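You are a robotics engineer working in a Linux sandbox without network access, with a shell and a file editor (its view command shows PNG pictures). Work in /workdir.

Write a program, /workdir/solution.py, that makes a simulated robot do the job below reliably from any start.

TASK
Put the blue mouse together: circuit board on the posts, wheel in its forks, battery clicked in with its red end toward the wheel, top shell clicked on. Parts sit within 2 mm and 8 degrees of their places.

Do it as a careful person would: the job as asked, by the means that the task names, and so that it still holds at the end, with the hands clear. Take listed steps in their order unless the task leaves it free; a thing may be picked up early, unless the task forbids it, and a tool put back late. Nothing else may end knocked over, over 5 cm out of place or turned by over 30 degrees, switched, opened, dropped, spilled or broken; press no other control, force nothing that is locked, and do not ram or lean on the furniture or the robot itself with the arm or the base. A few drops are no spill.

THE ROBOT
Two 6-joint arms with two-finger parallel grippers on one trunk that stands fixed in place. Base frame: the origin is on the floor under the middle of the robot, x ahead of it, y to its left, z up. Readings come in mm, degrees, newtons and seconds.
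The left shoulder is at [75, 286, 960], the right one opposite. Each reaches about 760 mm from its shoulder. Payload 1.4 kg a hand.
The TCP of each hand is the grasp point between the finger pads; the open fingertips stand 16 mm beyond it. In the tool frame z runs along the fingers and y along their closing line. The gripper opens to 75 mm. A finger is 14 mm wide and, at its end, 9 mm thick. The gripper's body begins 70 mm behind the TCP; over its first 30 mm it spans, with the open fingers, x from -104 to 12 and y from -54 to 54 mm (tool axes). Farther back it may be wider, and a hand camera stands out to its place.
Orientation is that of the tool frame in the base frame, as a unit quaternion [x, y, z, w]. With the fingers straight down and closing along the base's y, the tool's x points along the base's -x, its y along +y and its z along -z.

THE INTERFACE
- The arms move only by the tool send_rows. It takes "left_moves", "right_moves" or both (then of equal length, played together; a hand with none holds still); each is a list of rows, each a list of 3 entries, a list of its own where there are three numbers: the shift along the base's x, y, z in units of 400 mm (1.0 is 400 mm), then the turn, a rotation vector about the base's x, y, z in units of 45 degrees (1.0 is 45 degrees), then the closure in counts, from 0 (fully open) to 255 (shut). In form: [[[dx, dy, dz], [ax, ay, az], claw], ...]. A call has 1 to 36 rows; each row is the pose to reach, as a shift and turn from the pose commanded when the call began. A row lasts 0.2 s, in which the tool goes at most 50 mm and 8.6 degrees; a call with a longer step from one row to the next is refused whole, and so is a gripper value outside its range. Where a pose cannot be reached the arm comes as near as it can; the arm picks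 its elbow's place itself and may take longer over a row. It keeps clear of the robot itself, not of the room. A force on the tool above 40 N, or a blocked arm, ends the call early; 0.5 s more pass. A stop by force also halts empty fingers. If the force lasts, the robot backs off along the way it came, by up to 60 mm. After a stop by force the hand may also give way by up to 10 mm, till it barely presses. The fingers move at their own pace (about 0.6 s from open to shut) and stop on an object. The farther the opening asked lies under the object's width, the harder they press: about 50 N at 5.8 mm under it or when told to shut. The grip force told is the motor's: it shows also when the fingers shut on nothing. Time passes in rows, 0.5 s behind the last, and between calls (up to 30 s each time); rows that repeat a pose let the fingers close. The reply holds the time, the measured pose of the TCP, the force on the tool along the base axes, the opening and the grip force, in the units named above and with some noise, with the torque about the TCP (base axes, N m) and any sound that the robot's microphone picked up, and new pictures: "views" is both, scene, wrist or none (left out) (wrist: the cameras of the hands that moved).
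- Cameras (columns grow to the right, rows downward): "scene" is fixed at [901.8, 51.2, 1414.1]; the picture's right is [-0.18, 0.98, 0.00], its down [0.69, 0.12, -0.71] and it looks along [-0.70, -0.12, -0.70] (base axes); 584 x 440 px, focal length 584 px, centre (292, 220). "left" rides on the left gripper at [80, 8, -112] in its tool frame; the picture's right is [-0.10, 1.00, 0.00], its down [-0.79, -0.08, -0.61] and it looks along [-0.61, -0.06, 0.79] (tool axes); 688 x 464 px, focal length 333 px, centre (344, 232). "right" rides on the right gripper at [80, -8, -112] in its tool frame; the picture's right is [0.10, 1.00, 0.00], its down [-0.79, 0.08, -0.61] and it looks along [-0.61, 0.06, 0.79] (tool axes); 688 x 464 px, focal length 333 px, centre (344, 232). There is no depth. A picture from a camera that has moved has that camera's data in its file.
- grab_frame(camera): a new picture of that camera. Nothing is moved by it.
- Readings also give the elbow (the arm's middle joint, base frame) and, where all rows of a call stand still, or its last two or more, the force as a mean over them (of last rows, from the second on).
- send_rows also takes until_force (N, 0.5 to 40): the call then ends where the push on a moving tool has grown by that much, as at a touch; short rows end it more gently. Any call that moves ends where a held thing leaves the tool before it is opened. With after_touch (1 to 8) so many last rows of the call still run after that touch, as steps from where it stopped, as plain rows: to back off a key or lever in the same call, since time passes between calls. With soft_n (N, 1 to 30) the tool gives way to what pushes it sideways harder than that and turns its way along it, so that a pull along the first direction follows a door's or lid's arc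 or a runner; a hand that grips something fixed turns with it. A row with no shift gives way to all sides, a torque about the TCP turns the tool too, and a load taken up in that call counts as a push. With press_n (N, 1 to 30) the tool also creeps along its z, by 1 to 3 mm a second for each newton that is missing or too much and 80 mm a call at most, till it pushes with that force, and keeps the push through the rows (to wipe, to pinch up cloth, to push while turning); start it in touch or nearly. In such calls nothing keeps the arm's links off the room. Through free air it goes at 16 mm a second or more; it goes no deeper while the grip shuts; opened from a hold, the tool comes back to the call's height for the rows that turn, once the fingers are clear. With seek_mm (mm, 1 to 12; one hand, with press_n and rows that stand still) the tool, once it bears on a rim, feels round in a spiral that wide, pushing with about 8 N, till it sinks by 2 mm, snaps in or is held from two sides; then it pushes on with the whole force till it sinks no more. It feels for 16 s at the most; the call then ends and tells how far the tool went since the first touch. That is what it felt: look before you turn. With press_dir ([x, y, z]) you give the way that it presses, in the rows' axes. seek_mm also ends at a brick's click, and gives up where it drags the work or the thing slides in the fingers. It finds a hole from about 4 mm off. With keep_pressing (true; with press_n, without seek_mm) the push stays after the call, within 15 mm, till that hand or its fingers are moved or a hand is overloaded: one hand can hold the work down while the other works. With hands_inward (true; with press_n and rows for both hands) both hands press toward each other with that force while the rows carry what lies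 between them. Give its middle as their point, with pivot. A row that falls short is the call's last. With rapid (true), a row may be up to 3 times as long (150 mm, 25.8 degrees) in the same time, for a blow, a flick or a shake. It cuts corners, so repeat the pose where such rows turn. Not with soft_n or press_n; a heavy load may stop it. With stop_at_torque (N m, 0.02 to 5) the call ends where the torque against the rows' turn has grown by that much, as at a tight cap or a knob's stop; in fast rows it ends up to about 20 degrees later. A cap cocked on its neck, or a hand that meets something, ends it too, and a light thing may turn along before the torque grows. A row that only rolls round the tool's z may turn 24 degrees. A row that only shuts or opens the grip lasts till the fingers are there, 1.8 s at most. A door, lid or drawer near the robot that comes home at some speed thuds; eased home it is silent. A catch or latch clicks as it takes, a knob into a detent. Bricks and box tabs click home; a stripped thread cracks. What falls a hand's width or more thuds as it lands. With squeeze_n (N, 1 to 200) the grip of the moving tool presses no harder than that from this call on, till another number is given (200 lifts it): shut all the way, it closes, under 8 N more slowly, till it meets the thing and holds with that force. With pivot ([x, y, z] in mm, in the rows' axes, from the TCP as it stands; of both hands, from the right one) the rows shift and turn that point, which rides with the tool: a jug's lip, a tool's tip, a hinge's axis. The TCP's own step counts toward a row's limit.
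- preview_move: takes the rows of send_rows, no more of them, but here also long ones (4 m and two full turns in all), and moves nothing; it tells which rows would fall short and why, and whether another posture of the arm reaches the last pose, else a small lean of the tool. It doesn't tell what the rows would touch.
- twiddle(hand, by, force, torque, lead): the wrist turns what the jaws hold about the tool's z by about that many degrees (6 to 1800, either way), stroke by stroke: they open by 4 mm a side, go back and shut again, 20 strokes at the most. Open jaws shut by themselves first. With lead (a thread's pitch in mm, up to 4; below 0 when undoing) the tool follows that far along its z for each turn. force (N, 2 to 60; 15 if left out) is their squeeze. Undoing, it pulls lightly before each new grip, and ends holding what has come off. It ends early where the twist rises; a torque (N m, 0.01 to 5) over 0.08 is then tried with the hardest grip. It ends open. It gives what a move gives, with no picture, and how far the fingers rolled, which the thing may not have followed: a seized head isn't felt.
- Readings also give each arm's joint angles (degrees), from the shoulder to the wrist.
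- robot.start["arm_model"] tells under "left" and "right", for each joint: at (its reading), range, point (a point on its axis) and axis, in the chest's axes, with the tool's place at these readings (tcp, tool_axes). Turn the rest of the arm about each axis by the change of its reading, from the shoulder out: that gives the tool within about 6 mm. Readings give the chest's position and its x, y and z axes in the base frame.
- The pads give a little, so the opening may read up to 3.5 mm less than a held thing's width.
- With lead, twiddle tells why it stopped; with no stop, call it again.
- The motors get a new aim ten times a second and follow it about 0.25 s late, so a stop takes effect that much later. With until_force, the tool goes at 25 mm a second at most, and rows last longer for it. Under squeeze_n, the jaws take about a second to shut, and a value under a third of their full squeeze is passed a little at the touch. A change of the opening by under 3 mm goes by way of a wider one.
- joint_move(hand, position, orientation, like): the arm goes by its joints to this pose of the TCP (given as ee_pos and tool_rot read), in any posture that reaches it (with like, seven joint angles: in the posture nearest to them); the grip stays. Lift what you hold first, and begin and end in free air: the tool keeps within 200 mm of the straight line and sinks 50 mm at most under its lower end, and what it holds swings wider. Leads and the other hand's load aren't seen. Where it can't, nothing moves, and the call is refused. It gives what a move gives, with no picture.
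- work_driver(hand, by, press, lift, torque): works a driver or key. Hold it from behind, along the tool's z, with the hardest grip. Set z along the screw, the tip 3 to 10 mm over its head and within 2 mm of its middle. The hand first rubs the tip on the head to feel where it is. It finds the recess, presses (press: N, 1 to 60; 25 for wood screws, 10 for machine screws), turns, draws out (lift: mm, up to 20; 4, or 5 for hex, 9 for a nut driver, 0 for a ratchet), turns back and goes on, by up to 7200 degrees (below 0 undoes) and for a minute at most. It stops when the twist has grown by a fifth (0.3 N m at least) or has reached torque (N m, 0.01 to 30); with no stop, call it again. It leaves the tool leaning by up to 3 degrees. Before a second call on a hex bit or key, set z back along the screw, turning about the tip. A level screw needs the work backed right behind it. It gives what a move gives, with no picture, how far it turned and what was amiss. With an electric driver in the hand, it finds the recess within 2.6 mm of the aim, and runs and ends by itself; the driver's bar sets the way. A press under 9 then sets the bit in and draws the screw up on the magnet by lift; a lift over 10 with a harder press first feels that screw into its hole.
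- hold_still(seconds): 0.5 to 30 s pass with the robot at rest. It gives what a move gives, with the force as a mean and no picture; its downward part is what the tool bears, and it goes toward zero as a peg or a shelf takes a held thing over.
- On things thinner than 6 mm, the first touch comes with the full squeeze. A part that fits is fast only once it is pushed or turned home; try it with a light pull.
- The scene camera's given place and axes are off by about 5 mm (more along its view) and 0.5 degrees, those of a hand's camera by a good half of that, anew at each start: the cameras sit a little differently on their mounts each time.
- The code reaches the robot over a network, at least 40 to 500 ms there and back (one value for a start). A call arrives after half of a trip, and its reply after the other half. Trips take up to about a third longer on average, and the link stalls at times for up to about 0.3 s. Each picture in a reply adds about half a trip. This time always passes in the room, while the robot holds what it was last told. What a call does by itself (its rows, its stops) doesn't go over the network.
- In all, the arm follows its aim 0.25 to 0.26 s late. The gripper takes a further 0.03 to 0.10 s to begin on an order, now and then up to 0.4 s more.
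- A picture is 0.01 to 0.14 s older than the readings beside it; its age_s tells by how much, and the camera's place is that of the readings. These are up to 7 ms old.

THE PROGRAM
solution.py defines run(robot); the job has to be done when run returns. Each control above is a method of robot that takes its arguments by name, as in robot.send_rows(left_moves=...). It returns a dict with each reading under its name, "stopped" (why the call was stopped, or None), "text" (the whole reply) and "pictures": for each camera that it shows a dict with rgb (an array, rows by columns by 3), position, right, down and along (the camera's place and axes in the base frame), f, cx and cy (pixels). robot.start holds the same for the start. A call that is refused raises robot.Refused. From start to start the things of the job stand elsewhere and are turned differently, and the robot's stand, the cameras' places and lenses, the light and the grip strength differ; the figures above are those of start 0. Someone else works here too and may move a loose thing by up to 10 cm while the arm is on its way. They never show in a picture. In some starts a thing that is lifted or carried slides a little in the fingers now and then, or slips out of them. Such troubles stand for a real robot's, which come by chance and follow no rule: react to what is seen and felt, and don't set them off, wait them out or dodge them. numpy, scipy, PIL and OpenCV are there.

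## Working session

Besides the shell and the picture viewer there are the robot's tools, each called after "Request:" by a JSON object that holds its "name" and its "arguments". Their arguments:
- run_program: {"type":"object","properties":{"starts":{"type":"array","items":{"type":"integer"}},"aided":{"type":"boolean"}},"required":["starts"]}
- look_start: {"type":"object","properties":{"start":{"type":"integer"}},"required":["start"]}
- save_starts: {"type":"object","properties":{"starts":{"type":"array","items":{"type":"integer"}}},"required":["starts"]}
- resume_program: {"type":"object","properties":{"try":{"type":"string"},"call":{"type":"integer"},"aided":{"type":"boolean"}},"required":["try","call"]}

Start 0 reads:
time_s: 0.0
left_ee_pos: [260.6, 74.1, 977.8]
left_tool_rot: [0.003, 1.0, 0.003, -0.006]
left_contact_force: [-0.4, 0.9, -0.1]
left_ft_torque: [-0.01, -0.03, -0.02]
left_opening: 75.3
left_grasp_force: 0.0
left_joint angles: [42.6, 14.0, 0.0, 89.5, 77.3, 89.7, 42.3]
left_elbow: [123.0, 245.0, 1213.1]
right_ee_pos: [287.3, -169.6, 1003.8]
right_tool_rot: [0.0, 1.0, 0.003, -0.001]
right_contact_force: [-0.4, -0.3, -0.3]
right_ft_torque: [-0.03, -0.01, -0.01]
right_opening: 74.8
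right_grasp_force: 0.1
right_joint angles: [25.5, 6.4, 0.0, 92.4, 81.1, 89.7, 25.5]
right_elbow: [103.4, -279.9, 1221.6]
chest position: [0.0, 0.0, 960.0]
chest axes: [[1.0, 0.0, 0.0], [0.0, 1.0, 0.0], [0.0, 0.0, 1.0]]
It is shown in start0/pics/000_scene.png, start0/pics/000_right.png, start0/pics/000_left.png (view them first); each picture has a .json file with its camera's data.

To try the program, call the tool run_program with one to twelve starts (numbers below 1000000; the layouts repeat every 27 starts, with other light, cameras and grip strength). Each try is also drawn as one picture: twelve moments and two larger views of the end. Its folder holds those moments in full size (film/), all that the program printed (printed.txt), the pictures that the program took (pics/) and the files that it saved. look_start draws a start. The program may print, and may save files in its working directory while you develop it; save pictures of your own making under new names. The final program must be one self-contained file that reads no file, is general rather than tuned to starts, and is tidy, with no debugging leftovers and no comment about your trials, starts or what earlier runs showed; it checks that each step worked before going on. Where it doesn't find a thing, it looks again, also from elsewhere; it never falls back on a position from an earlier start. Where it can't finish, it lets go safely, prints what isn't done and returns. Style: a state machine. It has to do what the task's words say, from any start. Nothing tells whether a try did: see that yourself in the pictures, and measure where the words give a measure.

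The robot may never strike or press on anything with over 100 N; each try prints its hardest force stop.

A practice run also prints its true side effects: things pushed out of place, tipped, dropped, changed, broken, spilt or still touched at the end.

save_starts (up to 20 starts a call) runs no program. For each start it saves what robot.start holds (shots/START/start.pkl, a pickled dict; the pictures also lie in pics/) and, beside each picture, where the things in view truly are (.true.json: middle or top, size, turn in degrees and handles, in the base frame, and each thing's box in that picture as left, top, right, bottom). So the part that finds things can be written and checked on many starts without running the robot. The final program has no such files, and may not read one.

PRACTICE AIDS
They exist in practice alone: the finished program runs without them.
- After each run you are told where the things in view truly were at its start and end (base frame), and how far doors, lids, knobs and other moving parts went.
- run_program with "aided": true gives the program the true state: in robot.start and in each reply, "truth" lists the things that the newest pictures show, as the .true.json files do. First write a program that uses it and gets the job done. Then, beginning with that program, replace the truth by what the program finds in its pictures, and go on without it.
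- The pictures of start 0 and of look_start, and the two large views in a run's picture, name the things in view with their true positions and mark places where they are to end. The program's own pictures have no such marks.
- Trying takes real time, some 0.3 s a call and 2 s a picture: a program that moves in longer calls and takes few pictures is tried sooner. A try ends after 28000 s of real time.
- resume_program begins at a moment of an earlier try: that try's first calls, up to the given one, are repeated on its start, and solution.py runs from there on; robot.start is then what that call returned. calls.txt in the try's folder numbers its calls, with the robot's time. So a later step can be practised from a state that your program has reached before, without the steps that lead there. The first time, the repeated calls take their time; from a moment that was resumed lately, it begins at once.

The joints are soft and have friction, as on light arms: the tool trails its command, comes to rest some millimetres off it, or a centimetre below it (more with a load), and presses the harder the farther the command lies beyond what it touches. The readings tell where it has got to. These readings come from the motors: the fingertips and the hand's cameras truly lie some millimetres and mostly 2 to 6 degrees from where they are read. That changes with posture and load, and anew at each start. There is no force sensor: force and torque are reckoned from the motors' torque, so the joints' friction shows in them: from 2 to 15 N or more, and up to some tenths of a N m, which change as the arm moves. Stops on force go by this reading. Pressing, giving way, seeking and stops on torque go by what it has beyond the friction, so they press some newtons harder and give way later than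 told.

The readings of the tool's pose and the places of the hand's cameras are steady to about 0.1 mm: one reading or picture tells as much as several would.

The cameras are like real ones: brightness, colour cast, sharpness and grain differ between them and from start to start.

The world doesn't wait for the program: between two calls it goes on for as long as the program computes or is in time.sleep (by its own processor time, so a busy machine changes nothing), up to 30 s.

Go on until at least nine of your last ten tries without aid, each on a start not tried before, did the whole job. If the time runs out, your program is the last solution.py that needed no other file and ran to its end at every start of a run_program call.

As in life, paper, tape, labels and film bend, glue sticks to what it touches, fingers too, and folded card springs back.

```bash
cd /workdir; ls -laR . | head -50; cat start0/pics/*.json; nproc; free -g; python3 -c "import cv2, scipy, numpy, sys; print(cv2.__version__, scipy.__version__, numpy.__version__, sys.version)"; pip list 2>/dev/null
```

```text
.:
total 16
drwxr-xr-x  4 agent agent 4096 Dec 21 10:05 .
drwxr-xr-x 22 root  root  4096 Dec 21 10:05 ..
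drwxr-xr-x  2 agent agent 4096 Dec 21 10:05 pics
drwxr-xr-x  3 agent agent 4096 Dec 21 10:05 start0

./pics:
total 8
drwxr-xr-x 2 agent agent 4096 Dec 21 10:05 .
drwxr-xr-x 4 agent agent 4096 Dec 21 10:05 ..

./start0:
total 12
drwxr-xr-x 3 agent agent 4096 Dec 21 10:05 .
drwxr-xr-x 4 agent agent 4096 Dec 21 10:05 ..
drwxr-xr-x 2 agent agent 4096 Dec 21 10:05 pics

./start0/pics:
total 1208
drwxr-xr-x 2 agent agent   4096 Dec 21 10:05 .
drwxr-xr-x 3 agent agent   4096 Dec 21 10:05 ..
-rw-r--r-- 1 agent agent    194 Jan  1  1970 000_left.json
-rw-r--r-- 1 agent agent 438798 Jan  1  1970 000_left.png
-rw-r--r-- 1 agent agent    196 Jan  1  1970 000_right.json
-rw-r--r-- 1 agent agent 411512 Jan  1  1970 000_right.png
-rw-r--r-- 1 agent agent    193 Jan  1  1970 000_scene.json
-rw-r--r-- 1 agent agent 359108 Jan  1  1970 000_scene.png
{"position": [181.5, 81.9, 1091.3], "right": [0.1028, 0.9947, 0.0032], "down": [0.7942, -0.084, 0.6018], "along": [0.5989, -0.0593, -0.7986], "f": 333.0, "cx": 344.0, "cy": 232.0, "age_s": 0.03}{"position": [207.1, -177.3, 1116.0], "right": [-0.0983, 0.9951, 0.0054], "down": [0.7875, 0.0744, 0.6118], "along": [0.6085, 0.0644, -0.791], "f": 333.0, "cx": 344.0, "cy": 232.0, "age_s": 0.022}{"position": [901.8, 51.2, 1414.1], "right": [-0.1756, 0.9845, 0.0], "down": [0.694, 0.1238, -0.7092], "along": [-0.6982, -0.1245, -0.705], "f": 584.2, "cx": 292.0, "cy": 220.0, "age_s": 0.029}2
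               total        used        free      shared  buff/cache   available
Mem:               3           0           3           0           0           3
Swap:              0           0           0
4.12.0 1.16.1 2.3.5 3.13.15 (main, Aug  5 2026, 12:25:43) [GCC 15.3.0]
```

View /workdir/start0/pics/000_scene.png

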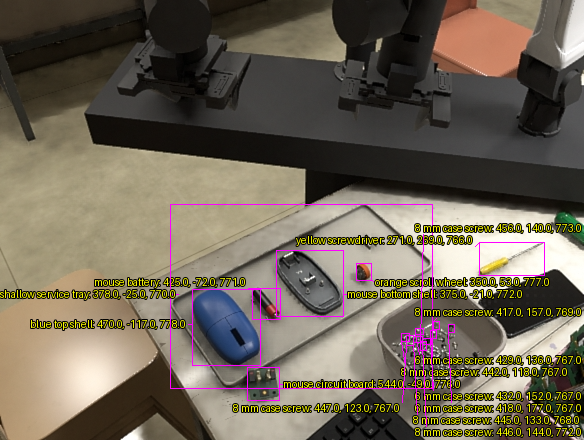

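View /workdir/start0/pics/000_right.png

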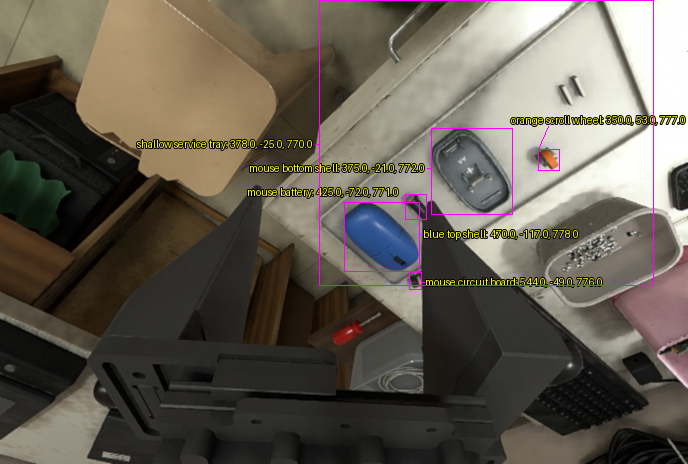

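View /workdir/start0/pics/000_left.png

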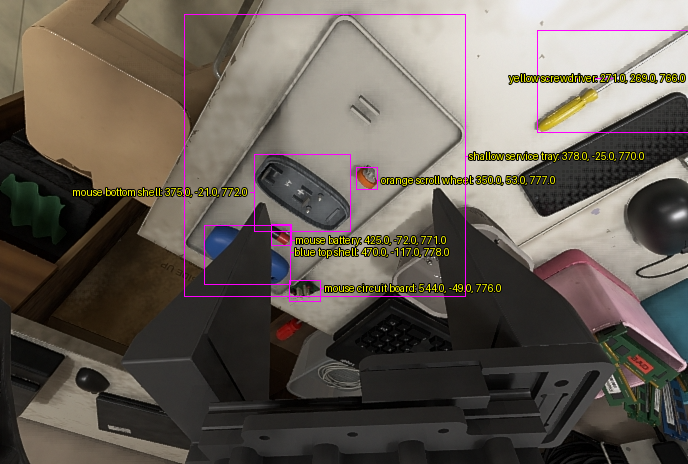

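Request:
{"name": "save_starts", "arguments": {"starts": [0,1,2,3,4,5,6,7,8,9,10,11,12,13]}}

```text
shots/0: start.pkl, pics/000_scene.true.json, pics/000_right.true.json, pics/000_left.true.json
shots/1: start.pkl, pics/000_scene.true.json, pics/000_right.true.json, pics/000_left.true.json
shots/2: start.pkl, pics/000_scene.true.json, pics/000_right.true.json, pics/000_left.true.json
shots/3: start.pkl, pics/000_scene.true.json, pics/000_right.true.json, pics/000_left.true.json
shots/4: start.pkl, pics/000_scene.true.json, pics/000_right.true.json, pics/000_left.true.json
shots/5: start.pkl, pics/000_scene.true.json, pics/000_right.true.json, pics/000_left.true.json
shots/6: start.pkl, pics/000_scene.true.json, pics/000_right.true.json, pics/000_left.true.json
shots/7: start.pkl, pics/000_scene.true.json, pics/000_right.true.json, pics/000_left.true.json
shots/8: start.pkl, pics/000_scene.true.json, pics/000_right.true.json, pics/000_left.true.json
shots/9: start.pkl, pics/000_scene.true.json, pics/000_right.true.json, pics/000_left.true.json
shots/10: start.pkl, pics/000_scene.true.json, pics/000_right.true.json, pics/000_left.true.json
shots/11: start.pkl, pics/000_scene.true.json, pics/000_right.true.json, pics/000_left.true.json
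shots/12: start.pkl, pics/000_scene.true.json, pics/000_right.true.json, pics/000_left.true.json
shots/13: start.pkl, pics/000_scene.true.json, pics/000_right.true.json, pics/000_left.true.json
```

```bash
cd /workdir; ls -R shots | head -40
```

```text
shots:
0
1
10
11
12
13
2
3
4
5
6
7
8
9

shots/0:
pics
start.pkl

shots/0/pics:
000_left.json
000_left.png
000_left.true.json
000_right.json
000_right.png
000_right.true.json
000_scene.json
000_scene.png
000_scene.true.json

shots/1:
pics
start.pkl

shots/1/pics:
000_left.json
000_left.png
000_left.true.json
000_right.json
```

Request:
{"name": "save_starts", "arguments": {"starts": [14,15,16,17,18,19,20,21,22,23,24,25,26]}}

```text
shots/14: start.pkl, pics/000_scene.true.json, pics/000_right.true.json, pics/000_left.true.json
shots/15: start.pkl, pics/000_scene.true.json, pics/000_right.true.json, pics/000_left.true.json
shots/16: start.pkl, pics/000_scene.true.json, pics/000_right.true.json, pics/000_left.true.json
shots/17: start.pkl, pics/000_scene.true.json, pics/000_right.true.json, pics/000_left.true.json
shots/18: start.pkl, pics/000_scene.true.json, pics/000_right.true.json, pics/000_left.true.json
shots/19: start.pkl, pics/000_scene.true.json, pics/000_right.true.json, pics/000_left.true.json
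shots/20: start.pkl, pics/000_scene.true.json, pics/000_right.true.json, pics/000_left.true.json
shots/21: start.pkl, pics/000_scene.true.json, pics/000_right.true.json, pics/000_left.true.json
shots/22: start.pkl, pics/000_scene.true.json, pics/000_right.true.json, pics/000_left.true.json
shots/23: start.pkl, pics/000_scene.true.json, pics/000_right.true.json, pics/000_left.true.json
shots/24: start.pkl, pics/000_scene.true.json, pics/000_right.true.json, pics/000_left.true.json
shots/25: start.pkl, pics/000_scene.true.json, pics/000_right.true.json, pics/000_left.true.json
shots/26: start.pkl, pics/000_scene.true.json, pics/000_right.true.json, pics/000_left.true.json
```

```bash
cd /workdir; python3 -c "
import json,pickle
d=json.load(open('shots/0/pics/000_scene.true.json'))
print(json.dumps(d)[:6000])
s=pickle.load(open('shots/0/start.pkl','rb'))
for k,v in s.items():
    if k=='pictures':
        for c,p in v.items(): print(c,{a:(b if a!='rgb' else b.shape) for a,b in p.items()})
    else: print(k,v)
"
```

```text
{"time_s": 0.0, "things": [{"name": "mouse circuit board", "centre": [544.0, -49.0, 776.0], "size": [35.0, 36.0, 18.0], "yaw": 112.0, "tilt": 17, "foot_top_z": [760.0, 791.0], "box": [247, 367, 279, 400]}, {"name": "orange scroll wheel", "centre": [350.0, 53.0, 777.0], "size": [17.0, 24.0, 24.0], "yaw": -45.0, "tilt": 15, "foot_top_z": [763.0, 792.0], "box": [356, 263, 371, 280]}, {"name": "mouse battery", "centre": [425.0, -72.0, 771.0], "size": [14.0, 50.0, 14.0], "yaw": -45.0, "tilt": 11, "foot_top_z": [763.0, 780.0], "box": [252, 288, 280, 319]}, {"name": "blue top shell", "centre": [470.0, -117.0, 778.0], "size": [58.0, 116.0, 28.0], "yaw": -45.0, "tilt": 0, "foot_top_z": [764.0, 792.0], "box": [192, 289, 260, 365]}, {"name": "mouse bottom shell",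 "centre": [375.0, -21.0, 772.0], "size": [58.0, 116.0, 16.0], "yaw": -45.0, "tilt": 0, "foot_top_z": [764.0, 780.0], "box": [276, 250, 343, 316]}, {"name": "shallow service tray", "centre": [378.0, -25.0, 770.0], "size": [350.0, 160.0, 20.0], "yaw": -45.0, "tilt": 0, "foot_top_z": [760.0, 780.0], "box": [170, 204, 432, 388]}, {"name": "yellow screwdriver", "centre": [271.0, 269.0, 766.0], "size": [123.0, 13.0, 11.0], "yaw": 129.0, "tilt": 0, "foot_top_z": [760.0, 771.0], "box": [479, 242, 544, 275]}, {"name": "8 mm case screw", "centre": [417.0, 157.0, 769.0], "size": [8.0, 7.0, 11.0], "yaw": -135.0, "tilt": 0, "foot_top_z": [764.0, 775.0], "box": [433, 321, 439, 329]}, {"name": "6 mm case screw", "centre": [429.0, 136.0, 767.0], "size": [8.0, 7.0, 9.0], "yaw": -145.0, "tilt": 105, "foot_top_z": [762.0, 771.0], "box": [415, 328, 423, 334]}, {"name": "8 mm case screw", "centre": [442.0, 118.0, 767.0], "size": [8.0, 7.0, 11.0], "yaw": 60.0, "tilt": 90, "foot_top_z": [762.0, 773.0], "box": [401, 333, 409, 341]}, {"name": "6 mm case screw", "centre": [432.0, 152.0, 767.0], "size": [8.0, 7.0, 9.0], "yaw": -123.0, "tilt": 90, "foot_top_z": [764.0, 771.0], "box": [430, 330, 436, 338]}, {"name": "6 mm case screw", "centre": [418.0, 177.0, 767.0], "size": [8.0, 7.0, 9.0], "yaw": 114.0, "tilt": 107, "foot_top_z": [761.0, 773.0], "box": [448, 324, 454, 332]}, {"name": "8 mm case screw", "centre": [447.0, 123.0, 767.0], "size": [8.0, 7.0, 11.0], "yaw": -108.0, "tilt": 101, "foot_top_z": [762.0, 771.0], "box": [406, 335, 413, 345]}, {"name": "8 mm case screw", "centre": [445.0, 133.0, 768.0], "size": [8.0, 7.0, 11.0], "yaw": 166.0, "tilt": 86, "foot_top_z": [762.0, 774.0], "box": [413, 336, 422, 342]}, {"name": "8 mm case screw", "centre": [446.0, 144.0, 772.0], "size": [8.0, 7.0, 11.0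], "yaw": 153.0, "tilt": 127, "foot_top_z": [765.0, 778.0], "box": [422, 338, 431, 344]}, {"name": "8 mm case screw", "centre": [456.0, 140.0, 773.0], "size": [8.0, 7.0, 11.0], "yaw": -108.0, "tilt": 143, "foot_top_z": [766.0, 780.0], "box": [420, 341, 426, 350]}]}
stopped None
text time_s: 0.0
left_ee_pos: [260.6, 74.1, 977.8]
left_tool_rot: [0.003, 1.0, 0.003, -0.006]
left_contact_force: [-0.4, 0.9, -0.1]
left_ft_torque: [-0.01, -0.03, -0.02]
left_opening: 75.3
left_grasp_force: 0.0
left_joint angles: [42.6, 14.0, 0.0, 89.5, 77.3, 89.7, 42.3]
left_elbow: [123.0, 245.0, 1213.1]
right_ee_pos: [287.3, -169.6, 1003.8]
right_tool_rot: [0.0, 1.0, 0.003, -0.001]
right_contact_force: [-0.4, -0.3, -0.3]
right_ft_torque: [-0.03, -0.01, -0.01]
right_opening: 74.8
right_grasp_force: 0.1
right_joint angles: [25.5, 6.4, 0.0, 92.4, 81.1, 89.7, 25.5]
right_elbow: [103.4, -279.9, 1221.6]
chest position: [0.0, 0.0, 960.0]
chest axes: [[1.0, 0.0, 0.0], [0.0, 1.0, 0.0], [0.0, 0.0, 1.0]]
time_s 0.0
left_ee_pos [260.6, 74.1, 977.8]
left_tool_rot [0.003, 1.0, 0.003, -0.006]
left_contact_force [-0.4, 0.9, -0.1]
left_ft_torque [-0.01, -0.03, -0.02]
left_opening 75.3
left_grasp_force 0.0
left_joint angles [42.6, 14.0, 0.0, 89.5, 77.3, 89.7, 42.3]
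left_elbow [123.0, 245.0, 1213.1]
right_ee_pos [287.3, -169.6, 1003.8]
right_tool_rot [0.0, 1.0, 0.003, -0.001]
right_contact_force [-0.4, -0.3, -0.3]
right_ft_torque [-0.03, -0.01, -0.01]
right_opening 74.8
right_grasp_force 0.1
right_joint angles [25.5, 6.4, 0.0, 92.4, 81.1, 89.7, 25.5]
right_elbow [103.4, -279.9, 1221.6]
chest position [0.0, 0.0, 960.0]
chest axes [[1.0, 0.0, 0.0], [0.0, 1.0, 0.0], [0.0, 0.0, 1.0]]
scene {'position': array([ 901.8,   51.2, 1414.1]), 'right': array([-0.1756,  0.9845,  0.    ]), 'down': array([ 0.694 ,  0.1238, -0.7092]), 'along': array([-0.6982, -0.1245, -0.705 ]), 'f': 584.2, 'cx': 292.0, 'cy': 220.0, 'age_s': 0.029, 'rgb': (440, 584, 3)}
right {'position': array([ 207.1, -177.3, 1116. ]), 'right': array([-0.0983,  0.9951,  0.0054]), 'down': array([0.7875, 0.0744, 0.6118]), 'along': array([ 0.6085,  0.0644, -0.791 ]), 'f': 333.0, 'cx': 344.0, 'cy': 232.0, 'age_s': 0.022, 'rgb': (464, 688, 3)}
left {'position': array([ 181.5,   81.9, 1091.3]), 'right': array([0.1028, 0.9947, 0.0032]), 'down': array([ 0.7942, -0.084 ,  0.6018]), 'along': array([ 0.5989, -0.0593, -0.7986]), 'f': 333.0, 'cx': 344.0, 'cy': 232.0, 'age_s': 0.03, 'rgb': (464, 688, 3)}
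arm_model {'left': {'at': [42.64, 13.99, 0.0, 89.47, 77.26, 89.74, 42.3], 'range': [[-148.0, 173.0], [-88.0, 118.0], [0.0, 0.0], [2.0, 175.0], [-88.0, 88.0], [2.0, 178.0], [-118.0, 118.0]], 'point': [[60.0, 300.0, -40.9], [74.7, 286.4, 0.0], [74.7, 286.4, 0.0], [121.7, 243.2, 256.2], [307.2, 72.4, 257.5], [335.6, 46.2, 183.0], [306.1, 73.2, 148.2]], 'axis': [[0.0, 0.0, -1.0], [0.6773, 0.7357, 0.0], [0.0, 0.0, 0.0], [0.6773, 0.7357, 0.0], [0.6773, 0.7357, 0.0], [0.7356, -0.6773, -0.0126], [0.0123, -0.0052, 0.9999]], 'slides': [False, False, False, False, False, False, False], 'tcp': [260.5, 74.1, 17.7], 'tool_axes': [[-0.9999, 0.0058, 0.0124], [0.0059, 1.0, 0.0051], [-0.0123, 0.0052, -0.9999]]}, 'right': {'at': [25.48, 6.4, 0.0, 92.38, 81.12, 89.67, 25.47], 'range': [[-148.0, 173.0], [-88.0, 118.0], [0.0, 0.0], [2.0, 175.0], [-88.0, 88.0], [2.0, 178.0], [-118.0, 118.0]], 'point': [[60.0, -300.0, -40.9], [78.0, -291.4, 0.0], [78.0, -291.4, 0.0], [104.6, -278.7, 262.4], [331.4, -170.6, 284.3], [367.2, -153.6, 210.3], [331.5, -170.4, 175.0]], 'axis': [[0.0, 0.0, 1.0], [-0.4302, 0.9027, 0.0], [0.0, 0.0, 0.0], [-0.4302, 0.9027, 0.0], [-0.4302, 0.9027, 0.0], [-0.9027, -0.4302, -0.0017], [-0.0009, 0.006, -1.0]], 'slides': [False, False, False, False, False, False, False], 'tcp': [287.4, -169.6, 44.0], 'tool_axes': [[-1.0, -0.0002, 0.0009], [-0.0002, 1.0, 0.006], [-0.0009, 0.006, -1.0]]}}
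```

```bash
cd /workdir; mkdir -p dev view; python3 -c "
import json,pickle
import numpy as np, cv2
for i in range(27):
    s=pickle.load(open(f'shots/{i}/start.pkl','rb'))
    th={}
    for c in ['scene','left','right']:
        d=json.load(open(f'shots/{i}/pics/000_{c}.true.json'))
        for t in d['things']:
            if 'screw' in t['name']: continue
            th[t['name']]=t
    print('==',i, s['left_ee_pos'], s['right_ee_pos'], s['scene']['position'], s['scene']['f'], s['left']['f'], s['right']['f'], s['chest position'])
    for n,t in sorted(th.items()): print('   ',n,t['centre'],t['size'],t['yaw'],t['tilt'],t['foot_top_z'])
ims=[cv2.imread(f'shots/{i}/pics/000_scene.png') for i in range(27)]
for k in range(3):
    rows=[np.hstack(ims[k*9+r*3:k*9+r*3+3]) for r in range(3)]
    cv2.imwrite(f'view/scenes{k}.png',np.vstack(rows))
"
```

```text
Traceback (most recent call last):
  File "<string>", line 12, in <module>
    print('==',i, s['left_ee_pos'], s['right_ee_pos'], s['scene']['position'], s['scene']['f'], s['left']['f'], s['right']['f'], s['chest position'])
                                                       ~^^^^^^^^^
KeyError: 'scene'
```

```bash
cd /workdir; mkdir -p dev view; python3 -c "
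import json,pickle
import numpy as np, cv2
for i in range(27):
    s=pickle.load(open(f'shots/{i}/start.pkl','rb'))
    P=s['pictures']
    th={}
    for c in ['scene','left','right']:
        d=json.load(open(f'shots/{i}/pics/000_{c}.true.json'))
        for t in d['things']:
            if 'screw' in t['name']: continue
            th[t['name']]=t
    print('==',i, s['left_ee_pos'], s['right_ee_pos'], P['scene']['position'], P['scene']['f'], P['left']['f'], P['right']['f'], s['chest position'])
    for n,t in sorted(th.items()): print('   ',n,t['centre'],t['size'],t['yaw'],t['tilt'],t['foot_top_z'])
ims=[cv2.imread(f'shots/{i}/pics/000_scene.png') for i in range(27)]
for k in range(3):
    rows=[np.hstack(ims[k*9+r*3:k*9+r*3+3]) for r in range(3)]
    cv2.imwrite(f'view/scenes{k}.png',np.vstack(rows))
"
```

```text
== 0 [260.6, 74.1, 977.8] [287.3, -169.6, 1003.8] [ 901.8   51.2 1414.1] 584.2 333.0 333.0 [0.0, 0.0, 960.0]
    blue top shell [470.0, -117.0, 778.0] [58.0, 116.0, 28.0] -45.0 0 [764.0, 792.0]
    mouse battery [425.0, -72.0, 771.0] [14.0, 50.0, 14.0] -45.0 11 [763.0, 780.0]
    mouse bottom shell [375.0, -21.0, 772.0] [58.0, 116.0, 16.0] -45.0 0 [764.0, 780.0]
    mouse circuit board [544.0, -49.0, 776.0] [35.0, 36.0, 18.0] 112.0 17 [760.0, 791.0]
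    orange scroll wheel [350.0, 53.0, 777.0] [17.0, 24.0, 24.0] -45.0 15 [763.0, 792.0]
    shallow service tray [378.0, -25.0, 770.0] [350.0, 160.0, 20.0] -45.0 0 [760.0, 780.0]
== 1 [256.5, 92.6, 1003.9] [305.3, -140.2, 979.3] [1050.3   91.  1293.7] 601.3 333.0 333.0 [0.0, 0.0, 960.0]
    blue top shell [576.0, -152.0, 778.0] [58.0, 116.0, 28.0] -45.0 0 [764.0, 792.0]
    mouse battery [532.0, -107.0, 771.0] [14.0, 50.0, 14.0] -45.0 11 [763.0, 780.0]
    mouse bottom shell [481.0, -56.0, 772.0] [58.0, 116.0, 16.0] -45.0 0 [764.0, 780.0]
    mouse circuit board [459.0, 96.0, 777.0] [35.0, 36.0, 18.0] -155.0 22 [760.0, 794.0]
    orange scroll wheel [456.0, 18.0, 777.0] [17.0, 24.0, 24.0] -45.0 15 [763.0, 792.0]
    shallow service tray [484.0, -60.0, 770.0] [350.0, 160.0, 20.0] -45.0 0 [760.0, 780.0]
    smartphone [457.0, 254.0, 764.0] [144.0, 68.0, 8.0] -55.0 0 [760.0, 768.0]
== 2 [323.4, 225.1, 977.1] [270.4, -39.2, 975.8] [ 989.5  169.2 1321.7] 555.3 333.0 333.0 [-0.0, -0.1, 960.1]
    blue top shell [541.0, 25.0, 778.0] [58.0, 116.0, 28.0] -45.0 0 [764.0, 792.0]
    mouse battery [496.0, 70.0, 771.0] [14.0, 50.0, 14.0] -45.0 11 [763.0, 780.0]
    mouse bottom shell [445.0, 120.0, 772.0] [58.0, 116.0, 16.0] -45.0 0 [764.0, 780.0]
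    mouse circuit board [482.0, 229.0, 775.0] [35.0, 36.0, 18.0] 62.0 21 [760.0, 790.0]
    orange scroll wheel [421.0, 195.0, 777.0] [17.0, 24.0, 24.0] -45.0 15 [763.0, 792.0]
    shallow service tray [449.0, 117.0, 770.0] [350.0, 160.0, 20.0] -45.0 0 [760.0, 780.0]
== 3 [307.4, 131.2, 976.8] [254.9, -96.5, 1026.5] [1162.2   83.2 1676.8] 604.4 333.0 333.0 [-0.1, 0.0, 960.1]Traceback (most recent call last):
  File "<string>", line 14, in <module>
    for n,t in sorted(th.items()): print('   ',n,t['centre'],t['size'],t['yaw'],t['tilt'],t['foot_top_z'])
                                                             ~^^^^^^^^
KeyError: 'size'
```

```bash
cd /workdir; python3 -c "
import json,pickle
import numpy as np, cv2
for i in range(27):
    s=pickle.load(open(f'shots/{i}/start.pkl','rb'))
    P=s['pictures']
    th={}
    for c in ['scene','left','right']:
        d=json.load(open(f'shots/{i}/pics/000_{c}.true.json'))
        for t in d['things']:
            if 'screw' in t['name']: continue
            th[t['name']]=t
    print('==',i, s['left_ee_pos'], s['right_ee_pos'], P['scene']['position'], P['scene']['f'], P['left']['f'], P['right']['f'])
    for n,t in sorted(th.items()):
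        if 'size' in t: print('   ',n,t['centre'],t['size'] if 'mouse' not in n and 'wheel' not in n and 'shell' not in n else '',t['yaw'],t['tilt'],t['foot_top_z'])
        else: print('   ',t)
ims=[cv2.imread(f'shots/{i}/pics/000_scene.png') for i in range(27)]
for k in range(3):
    rows=[np.hstack(ims[k*9+r*3:k*9+r*3+3]) for r in range(3)]
    cv2.imwrite(f'view/scenes{k}.png',np.vstack(rows))
"
```

```text
== 0 [260.6, 74.1, 977.8] [287.3, -169.6, 1003.8] [ 901.8   51.2 1414.1] 584.2 333.0 333.0
    blue top shell [470.0, -117.0, 778.0]  -45.0 0 [764.0, 792.0]
    mouse battery [425.0, -72.0, 771.0]  -45.0 11 [763.0, 780.0]
    mouse bottom shell [375.0, -21.0, 772.0]  -45.0 0 [764.0, 780.0]
    mouse circuit board [544.0, -49.0, 776.0]  112.0 17 [760.0, 791.0]
    orange scroll wheel [350.0, 53.0, 777.0]  -45.0 15 [763.0, 792.0]
    shallow service tray [378.0, -25.0, 770.0] [350.0, 160.0, 20.0] -45.0 0 [760.0, 780.0]
== 1 [256.5, 92.6, 1003.9] [305.3, -140.2, 979.3] [1050.3   91.  1293.7] 601.3 333.0 333.0
    blue top shell [576.0, -152.0, 778.0]  -45.0 0 [764.0, 792.0]
    mouse battery [532.0, -107.0, 771.0]  -45.0 11 [763.0, 780.0]
    mouse bottom shell [481.0, -56.0, 772.0]  -45.0 0 [764.0, 780.0]
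    mouse circuit board [459.0, 96.0, 777.0]  -155.0 22 [760.0, 794.0]
    orange scroll wheel [456.0, 18.0, 777.0]  -45.0 15 [763.0, 792.0]
    shallow service tray [484.0, -60.0, 770.0] [350.0, 160.0, 20.0] -45.0 0 [760.0, 780.0]
    smartphone [457.0, 254.0, 764.0] [144.0, 68.0, 8.0] -55.0 0 [760.0, 768.0]
== 2 [323.4, 225.1, 977.1] [270.4, -39.2, 975.8] [ 989.5  169.2 1321.7] 555.3 333.0 333.0
    blue top shell [541.0, 25.0, 778.0]  -45.0 0 [764.0, 792.0]
    mouse battery [496.0, 70.0, 771.0]  -45.0 11 [763.0, 780.0]
    mouse bottom shell [445.0, 120.0, 772.0]  -45.0 0 [764.0, 780.0]
    mouse circuit board [482.0, 229.0, 775.0]  62.0 21 [760.0, 790.0]
    orange scroll wheel [421.0, 195.0, 777.0]  -45.0 15 [763.0, 792.0]
    shallow service tray [449.0, 117.0, 770.0] [350.0, 160.0, 20.0] -45.0 0 [760.0, 780.0]
== 3 [307.4, 131.2, 976.8] [254.9, -96.5, 1026.5] [1162.2   83.2 1676.8] 604.4 333.0 333.0
    {'name': 'bench drawer', 'centre': [428.0, 124.0, 661.0], 'handles': [[288.0, -16.0, 680.0]], 'moves': 'slides', 'axis': [-0.71, -0.71, 0.0], 'now': 0.0, 'shut_open': [0.0, 300.0], 'box': [315, 0, 600, 203]}
    blue top shell [541.0, -46.0, 778.0]  -45.0 0 [764.0, 792.0]
    memory stick [574.0, 380.0, 823.0] [4.0, 133.0, 30.0] -130.0 94 [762.0, 885.0]
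    mouse battery [496.0, -1.0, 771.0]  -45.0 11 [763.0, 780.0]
    mouse bottom shell [445.0, 49.0, 772.0]  -45.0 0 [764.0, 780.0]
    mouse circuit board [303.0, 67.0, 778.0]  133.0 32 [760.0, 795.0]
    orange scroll wheel [421.0, 124.0, 777.0]  -45.0 15 [763.0, 792.0]
    shallow service tray [449.0, 46.0, 770.0] [350.0, 160.0, 20.0] -45.0 0 [760.0, 780.0]
    smartphone [422.0, 360.0, 764.0] [144.0, 68.0, 8.0] -55.0 0 [760.0, 768.0]
== 4 [301.9, 254.7, 976.3] [270.7, -28.8, 976.7] [ 914.8  -32.8 1431.8] 497.9 333.0 333.0
    blue top shell [534.0, 11.0, 778.0]  123.0 0 [764.0, 792.0]
    mouse battery [496.0, 70.0, 771.0]  -45.0 11 [763.0, 780.0]
    mouse bottom shell [445.0, 120.0, 772.0]  -45.0 0 [764.0, 780.0]
    mouse circuit board [256.0, 174.0, 775.0]  24.0 23 [760.0, 791.0]
    orange scroll wheel [421.0, 195.0, 777.0]  -45.0 15 [763.0, 792.0]
    shallow service tray [449.0, 117.0, 770.0] [350.0, 160.0, 20.0] -45.0 0 [760.0, 780.0]
    smartphone [422.0, 431.0, 764.0] [144.0, 68.0, 8.0] -55.0 0 [760.0, 768.0]
== 5 [329.8, 219.4, 977.0] [253.7, -99.4, 1026.5] [ 744.3 -127.2 1489. ] 493.8 333.0 333.0
    blue top shell [435.0, -81.0, 778.0]  -45.0 0 [764.0, 792.0]
    mouse battery [390.0, -36.0, 771.0]  -45.0 11 [763.0, 780.0]
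    mouse circuit board [235.0, 188.0, 769.0]  88.0 0 [760.0, 778.0]
    orange scroll wheel [315.0, 89.0, 777.0]  -45.0 15 [763.0, 792.0]
== 6 [307.0, 132.5, 1009.9] [304.1, -134.6, 976.5] [9.642e+02 5.000e-01 1.366e+03] 536.8 333.0 333.0
    blue top shell [541.0, -116.0, 778.0]  -45.0 0 [764.0, 792.0]
    mouse battery [496.0, -72.0, 771.0]  -45.0 11 [763.0, 780.0]
    mouse bottom shell [445.0, -21.0, 772.0]  -45.0 0 [764.0, 780.0]
    mouse circuit board [294.0, -12.0, 775.0]  117.0 22 [760.0, 791.0]
    orange scroll wheel [421.0, 53.0, 777.0]  -45.0 15 [763.0, 792.0]
    shallow service tray [449.0, -25.0, 770.0] [350.0, 160.0, 20.0] -45.0 0 [760.0, 780.0]
    smartphone [422.0, 289.0, 764.0] [144.0, 68.0, 8.0] -55.0 0 [760.0, 768.0]
== 7 [281.5, 320.2, 977.0] [269.2, 48.4, 977.7] [ 949.7  293.6 1315.4] 555.8 333.0 333.0
    blue top shell [515.0, 250.0, 778.0]  0.0 0 [764.0, 792.0]
    mouse battery [452.0, 250.0, 771.0]  0.0 11 [763.0, 780.0]
    mouse circuit board [449.0, 336.0, 779.0]  55.0 27 [760.0, 799.0]
    orange scroll wheel [310.0, 285.0, 777.0]  0.0 15 [763.0, 792.0]
== 8 [263.0, 71.5, 977.9] [290.3, -165.9, 1020.6] [ 961.8  -30.7 1307.8] 587.1 333.0 333.0
    blue top shell [506.0, -81.0, 778.0]  -45.0 0 [764.0, 792.0]
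    mouse battery [461.0, -36.0, 771.0]  -45.0 11 [763.0, 780.0]
    mouse bottom shell [410.0, 14.0, 772.0]  -45.0 0 [764.0, 780.0]
    mouse circuit board [362.0, -86.0, 769.0]  -36.0 0 [760.0, 778.0]
    orange scroll wheel [386.0, 89.0, 777.0]  -45.0 15 [763.0, 792.0]
    shallow service tray [414.0, 11.0, 770.0] [350.0, 160.0, 20.0] -45.0 0 [760.0, 780.0]
== 9 [255.4, 94.4, 1007.6] [309.3, -123.8, 976.8] [ 853.3  -64.8 1455.6] 516.8 333.0 333.0
    {'name': 'bench drawer', 'centre': [393.0, 89.0, 661.0], 'handles': [[252.0, -52.0, 680.0]], 'moves': 'slides', 'axis': [-0.71, -0.71, 0.0], 'now': 0.0, 'shut_open': [0.0, 300.0], 'box': [304, 0, 507, 181]}
    blue top shell [506.0, -81.0, 778.0]  -45.0 0 [764.0, 792.0]
    mouse battery [461.0, -36.0, 771.0]  -45.0 11 [763.0, 780.0]
    mouse bottom shell [410.0, 14.0, 772.0]  -45.0 0 [764.0, 780.0]
    mouse circuit board [378.0, -103.0, 769.0]  168.0 0 [760.0, 778.0]
    orange scroll wheel [386.0, 89.0, 777.0]  -45.0 15 [763.0, 792.0]
    shallow service tray [414.0, 11.0, 770.0] [350.0, 160.0, 20.0] -45.0 0 [760.0, 780.0]
    smartphone [387.0, 325.0, 764.0] [144.0, 68.0, 8.0] -55.0 0 [760.0, 768.0]
== 10 [326.5, 221.3, 976.4] [269.0, -50.8, 976.3] [ 967.6  129.1 1347. ] 538.3 333.0 333.0
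    blue top shell [541.0, 25.0, 778.0]  -45.0 0 [764.0, 792.0]
    mouse battery [496.0, 70.0, 771.0]  -45.0 11 [763.0, 780.0]
    mouse bottom shell [445.0, 120.0, 772.0]  -45.0 0 [764.0, 780.0]
    mouse circuit board [360.0, 66.0, 775.0]  -50.0 20 [760.0, 790.0]
    orange scroll wheel [421.0, 195.0, 777.0]  -45.0 15 [763.0, 792.0]
    shallow service tray [449.0, 117.0, 770.0] [350.0, 160.0, 20.0] -45.0 0 [760.0, 780.0]
== 11 [302.9, 353.8, 1002.4] [272.6, 12.3, 978.5] [ 817.1  121.3 1500.9] 580.6 333.0 333.0
    blue top shell [515.0, 250.0, 778.0]  0.0 0 [764.0, 792.0]
    mouse battery [452.0, 250.0, 771.0]  0.0 11 [763.0, 780.0]
    mouse circuit board [256.0, 269.0, 777.0]  27.0 14 [764.0, 791.0]
    orange scroll wheel [310.0, 285.0, 777.0]  0.0 15 [763.0, 792.0]
== 12 [270.1, 46.5, 977.7] [337.3, -204.9, 976.5] [ 835.4 -311.5 1443.3] 536.3 333.0 333.0
    {'name': 'bench drawer', 'centre': [428.0, 53.0, 661.0], 'handles': [[288.0, -87.0, 680.0]], 'moves': 'slides', 'axis': [-0.71, -0.71, 0.0], 'now': 0.0, 'shut_open': [0.0, 300.0], 'box': [335, 0, 590, 157]}
    blue top shell [541.0, -117.0, 778.0]  -45.0 0 [764.0, 792.0]
    eraser [424.0, 379.0, 764.0] [21.0, 34.0, 9.0] -43.0 0 [760.0, 769.0]
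    memory stick [604.0, 281.0, 827.0] [4.0, 133.0, 30.0] 51.0 95 [762.0, 892.0]
    mouse battery [496.0, -72.0, 771.0]  -45.0 11 [763.0, 780.0]
    mouse bottom shell [445.0, -21.0, 772.0]  -45.0 0 [764.0, 780.0]
    mouse circuit board [420.0, -148.0, 769.0]  -89.0 0 [760.0, 778.0]
    orange scroll wheel [421.0, 53.0, 777.0]  -45.0 15 [763.0, 792.0]
    shallow service tray [449.0, -25.0, 770.0] [350.0, 160.0, 20.0] -45.0 0 [760.0, 780.0]
    smartphone [422.0, 289.0, 764.0] [144.0, 68.0, 8.0] -55.0 0 [760.0, 768.0]
== 13 [319.0, 108.2, 976.0] [335.1, -209.7, 976.6] [ 950.5  -85.9 1385.8] 529.4 333.0 333.0
    blue top shell [541.0, -117.0, 778.0]  -45.0 0 [764.0, 792.0]
    mouse battery [496.0, -72.0, 771.0]  -45.0 11 [763.0, 780.0]
    mouse bottom shell [445.0, -21.0, 772.0]  -45.0 0 [764.0, 780.0]
    mouse circuit board [312.0, -16.0, 777.0]  38.0 27 [760.0, 794.0]
    orange scroll wheel [421.0, 53.0, 777.0]  -45.0 15 [763.0, 792.0]
    shallow service tray [449.0, -25.0, 770.0] [350.0, 160.0, 20.0] -45.0 0 [760.0, 780.0]
    smartphone [422.0, 289.0, 764.0] [144.0, 68.0, 8.0] -55.0 0 [760.0, 768.0]
== 14 [310.6, 123.3, 977.2] [297.8, -151.9, 976.5] [ 427.9 -704.7 1335.6] 604.4 333.0 333.0
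    {'name': 'bench drawer', 'centre': [463.0, 18.0, 661.0], 'handles': [[323.0, -122.0, 680.0]], 'moves': 'slides', 'axis': [-0.71, -0.71, 0.0], 'now': 0.0, 'shut_open': [0.0, 300.0], 'box': [263, 1, 577, 203]}
    blue top shell [576.0, -152.0, 778.0]  -45.0 0 [764.0, 792.0]
    eraser [459.0, 344.0, 764.0] [21.0, 34.0, 9.0] -43.0 0 [760.0, 769.0]
    memory stick [609.0, 274.0, 823.0] [4.0, 133.0, 30.0] -130.0 94 [762.0, 885.0]
    mouse battery [532.0, -107.0, 771.0]  -45.0 11 [763.0, 780.0]
    mouse bottom shell [481.0, -56.0, 772.0]  -45.0 0 [764.0, 780.0]
    mouse circuit board [345.0, 80.0, 776.0]  98.0 15 [760.0, 791.0]
    orange scroll wheel [456.0, 18.0, 777.0]  -45.0 15 [763.0, 792.0]
    shallow service tray [484.0, -60.0, 770.0] [350.0, 160.0, 20.0] -45.0 0 [760.0, 780.0]
    smartphone [457.0, 254.0, 764.0] [144.0, 68.0, 8.0] -55.0 0 [760.0, 768.0]
    wired mouse [532.0, 346.0, 779.0]  -57.0 0 [760.0, 799.0]
== 15 [277.9, 185.2, 1029.0] [303.6, -131.5, 976.5] [ 818.5  158.2 1431.8] 542.8 333.0 333.0
    blue top shell [470.0, -46.0, 778.0]  -45.0 0 [764.0, 792.0]
    mouse battery [425.0, -1.0, 771.0]  -45.0 11 [763.0, 780.0]
    mouse bottom shell [375.0, 50.0, 772.0]  -45.0 0 [764.0, 780.0]
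    mouse circuit board [285.0, 63.0, 777.0]  -68.0 14 [764.0, 790.0]
    orange scroll wheel [350.0, 124.0, 777.0]  -45.0 15 [763.0, 792.0]
    shallow service tray [378.0, 46.0, 770.0] [350.0, 160.0, 20.0] -45.0 0 [760.0, 780.0]
== 16 [294.2, 160.4, 1015.4] [294.8, -157.1, 976.8] [ 815.5  -39.9 1495.5] 509.5 333.0 333.0
    blue top shell [506.0, -81.0, 778.0]  -45.0 0 [764.0, 792.0]
    mouse battery [461.0, -36.0, 771.0]  -45.0 11 [763.0, 780.0]
    mouse bottom shell [410.0, 14.0, 772.0]  -45.0 0 [764.0, 780.0]
    mouse circuit board [310.0, 29.0, 778.0]  27.0 12 [764.0, 792.0]
    orange scroll wheel [386.0, 89.0, 777.0]  -45.0 15 [763.0, 792.0]
    shallow service tray [414.0, 11.0, 770.0] [350.0, 160.0, 20.0] -45.0 0 [760.0, 780.0]
    smartphone [387.0, 325.0, 764.0] [144.0, 68.0, 8.0] -55.0 0 [760.0, 768.0]
== 17 [321.5, 228.4, 976.5] [294.6, -408.6, 972.8] [ 108.4 -487.4 1618.5] 480.8 333.0 333.0
    blue top shell [506.0, -10.0, 778.0]  -45.0 0 [764.0, 792.0]
    mouse battery [461.0, 34.0, 771.0]  -45.0 11 [763.0, 780.0]
    mouse bottom shell [410.0, 85.0, 772.0]  -45.0 0 [764.0, 780.0]
    mouse circuit board [335.0, 260.0, 779.0]  -23.0 29 [760.0, 798.0]
    orange scroll wheel [386.0, 159.0, 777.0]  -45.0 15 [763.0, 792.0]
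== 18 [365.9, 208.5, 976.0] [268.0, -54.1, 975.9] [ 684.7 -413.7 1460.7] 604.4 333.0 333.0
    blue top shell [576.0, -10.0, 778.0]  -45.0 0 [764.0, 792.0]
    mouse battery [531.0, 34.0, 771.0]  -45.0 11 [763.0, 780.0]
    mouse bottom shell [481.0, 85.0, 772.0]  -45.0 0 [764.0, 780.0]
    mouse circuit board [376.0, 88.0, 780.0]  -143.0 22 [764.0, 796.0]
    orange scroll wheel [456.0, 159.0, 777.0]  -45.0 15 [763.0, 792.0]
    shallow service tray [484.0, 82.0, 770.0] [350.0, 160.0, 20.0] -45.0 0 [760.0, 780.0]
== 19 [340.5, 198.7, 976.9] [252.0, -103.4, 1016.2] [ 747.8 -730.5 1543.6] 604.4 333.0 333.0
    blue top shell [435.0, -81.0, 778.0]  -45.0 0 [764.0, 792.0]
    mouse battery [390.0, -36.0, 771.0]  -45.0 11 [763.0, 780.0]
    mouse circuit board [230.0, 164.0, 776.0]  -138.0 24 [760.0, 792.0]
    orange scroll wheel [315.0, 89.0, 777.0]  -45.0 15 [763.0, 792.0]
== 20 [310.8, 120.2, 977.8] [305.1, -135.6, 979.8] [1111.4  -22.2 1706.6] 604.4 333.0 333.0
    blue top shell [506.0, -81.0, 778.0]  -45.0 0 [764.0, 792.0]
    mouse battery [461.0, -36.0, 771.0]  -45.0 11 [763.0, 780.0]
    mouse bottom shell [410.0, 14.0, 772.0]  -45.0 0 [764.0, 780.0]
    mouse circuit board [342.0, 159.0, 778.0]  -169.0 15 [764.0, 793.0]
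    orange scroll wheel [386.0, 89.0, 777.0]  -45.0 15 [763.0, 792.0]
    shallow service tray [414.0, 11.0, 770.0] [350.0, 160.0, 20.0] -45.0 0 [760.0, 780.0]
== 21 [293.4, 160.7, 976.8] [281.1, -434.6, 974.4] [ 908.2 -277.8 1421.5] 519.4 333.0 333.0
    {'name': 'bench drawer', 'centre': [428.0, 124.0, 661.0], 'handles': [[288.0, -16.0, 680.0]], 'moves': 'slides', 'axis': [-0.71, -0.71, 0.0], 'now': 0.0, 'shut_open': [0.0, 300.0], 'box': [541, 110, 688, 229]}
    blue top shell [541.0, -46.0, 778.0]  -45.0 0 [764.0, 792.0]
    eraser [424.0, 450.0, 764.0] [21.0, 34.0, 9.0] -43.0 0 [760.0, 769.0]
    mouse battery [496.0, -1.0, 771.0]  -45.0 11 [763.0, 780.0]
    mouse bottom shell [445.0, 49.0, 772.0]  -45.0 0 [764.0, 780.0]
    mouse circuit board [265.0, 168.0, 769.0]  -65.0 0 [760.0, 778.0]
    orange scroll wheel [421.0, 124.0, 777.0]  -45.0 15 [763.0, 792.0]
    shallow service tray [449.0, 46.0, 770.0] [350.0, 160.0, 20.0] -45.0 0 [760.0, 780.0]
    smartphone [422.0, 360.0, 764.0] [144.0, 68.0, 8.0] -55.0 0 [760.0, 768.0]
    wired mouse [497.0, 452.0, 779.0]  -57.0 0 [760.0, 799.0]
== 22 [267.8, 288.5, 1023.5] [272.3, -28.7, 976.0] [1017.3   23.3 1324.7] 547.6 333.0 333.0
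    blue top shell [576.0, 60.0, 778.0]  -45.0 0 [764.0, 792.0]
    mouse battery [531.0, 105.0, 771.0]  -45.0 11 [763.0, 780.0]
    mouse bottom shell [481.0, 156.0, 772.0]  -45.0 0 [764.0, 780.0]
    mouse circuit board [425.0, 272.0, 773.0]  26.0 0 [764.0, 782.0]
    orange scroll wheel [456.0, 230.0, 777.0]  -45.0 15 [763.0, 792.0]
    shallow service tray [484.0, 152.0, 770.0] [350.0, 160.0, 20.0] -45.0 0 [760.0, 780.0]
    smartphone [457.0, 466.0, 764.0] [144.0, 68.0, 8.0] -55.0 0 [760.0, 768.0]
== 23 [317.5, 103.8, 976.8] [338.8, -203.1, 976.6] [ 943.8   82.1 1452.7] 586.8 333.0 333.0
    blue top shell [576.0, -152.0, 778.0]  -45.0 0 [764.0, 792.0]
    mouse battery [531.0, -107.0, 771.0]  -45.0 11 [763.0, 780.0]
    mouse bottom shell [481.0, -57.0, 772.0]  -45.0 0 [764.0, 780.0]
    mouse circuit board [317.0, 84.0, 769.0]  -166.0 0 [760.0, 778.0]
    orange scroll wheel [456.0, 18.0, 777.0]  -45.0 15 [763.0, 792.0]
    shallow service tray [484.0, -60.0, 770.0] [350.0, 160.0, 20.0] -45.0 0 [760.0, 780.0]
    smartphone [457.0, 254.0, 764.0] [144.0, 68.0, 8.0] -55.0 0 [760.0, 768.0]
== 24 [306.7, 130.3, 999.2] [291.1, -163.1, 1005.4] [ 911.2 -175.  1321.1] 540.4 333.0 333.0
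    blue top shell [470.0, -117.0, 778.0]  -45.0 0 [764.0, 792.0]
    mouse battery [425.0, -72.0, 771.0]  -45.0 11 [763.0, 780.0]
    mouse circuit board [253.0, 133.0, 769.0]  -29.0 0 [760.0, 778.0]
    orange scroll wheel [350.0, 53.0, 777.0]  -45.0 15 [763.0, 792.0]
== 25 [252.5, 103.9, 1031.0] [309.1, -126.5, 976.6] [ 915.6  261.5 1304. ] 604.4 333.0 333.0
    blue top shell [506.0, -81.0, 778.0]  -45.0 0 [764.0, 792.0]
    mouse battery [461.0, -36.0, 771.0]  -45.0 11 [763.0, 780.0]
    mouse bottom shell [410.0, 14.0, 772.0]  -45.0 0 [764.0, 780.0]
    mouse circuit board [275.0, 64.0, 778.0]  -69.0 12 [764.0, 792.0]
    orange scroll wheel [386.0, 89.0, 777.0]  -45.0 15 [763.0, 792.0]
    shallow service tray [414.0, 11.0, 770.0] [350.0, 160.0, 20.0] -45.0 0 [760.0, 780.0]
== 26 [254.9, 94.3, 1010.1] [362.7, -217.2, 976.1] [ 720.1 -600.9 1864.2] 604.4 333.0 333.0
    {'name': 'bench drawer', 'centre': [463.0, 18.0, 661.0], 'handles': [[323.0, -122.0, 680.0]], 'moves': 'slides', 'axis': [-0.71, -0.71, 0.0], 'now': 0.0, 'shut_open': [0.0, 300.0], 'box': [316, 0, 550, 174]}
    blue top shell [580.0, -164.0, 778.0]  -39.0 0 [764.0, 792.0]
    eraser [460.0, 344.0, 764.0] [21.0, 34.0, 9.0] -43.0 0 [760.0, 769.0]
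    memory stick [609.0, 274.0, 823.0] [4.0, 133.0, 30.0] -130.0 94 [762.0, 885.0]
    mouse battery [531.0, -107.0, 771.0]  -45.0 11 [763.0, 780.0]
    mouse bottom shell [481.0, -57.0, 772.0]  -45.0 0 [764.0, 780.0]
    mouse circuit board [366.0, 82.0, 777.0]  140.0 30 [760.0, 795.0]
    orange scroll wheel [456.0, 18.0, 777.0]  -45.0 15 [763.0, 792.0]
    shallow service tray [484.0, -60.0, 770.0] [350.0, 160.0, 20.0] -45.0 0 [760.0, 780.0]
    smartphone [457.0, 254.0, 764.0] [144.0, 68.0, 8.0] -55.0 0 [760.0, 768.0]
    wired mouse [532.0, 346.0, 779.0]  -57.0 0 [760.0, 799.0]
```

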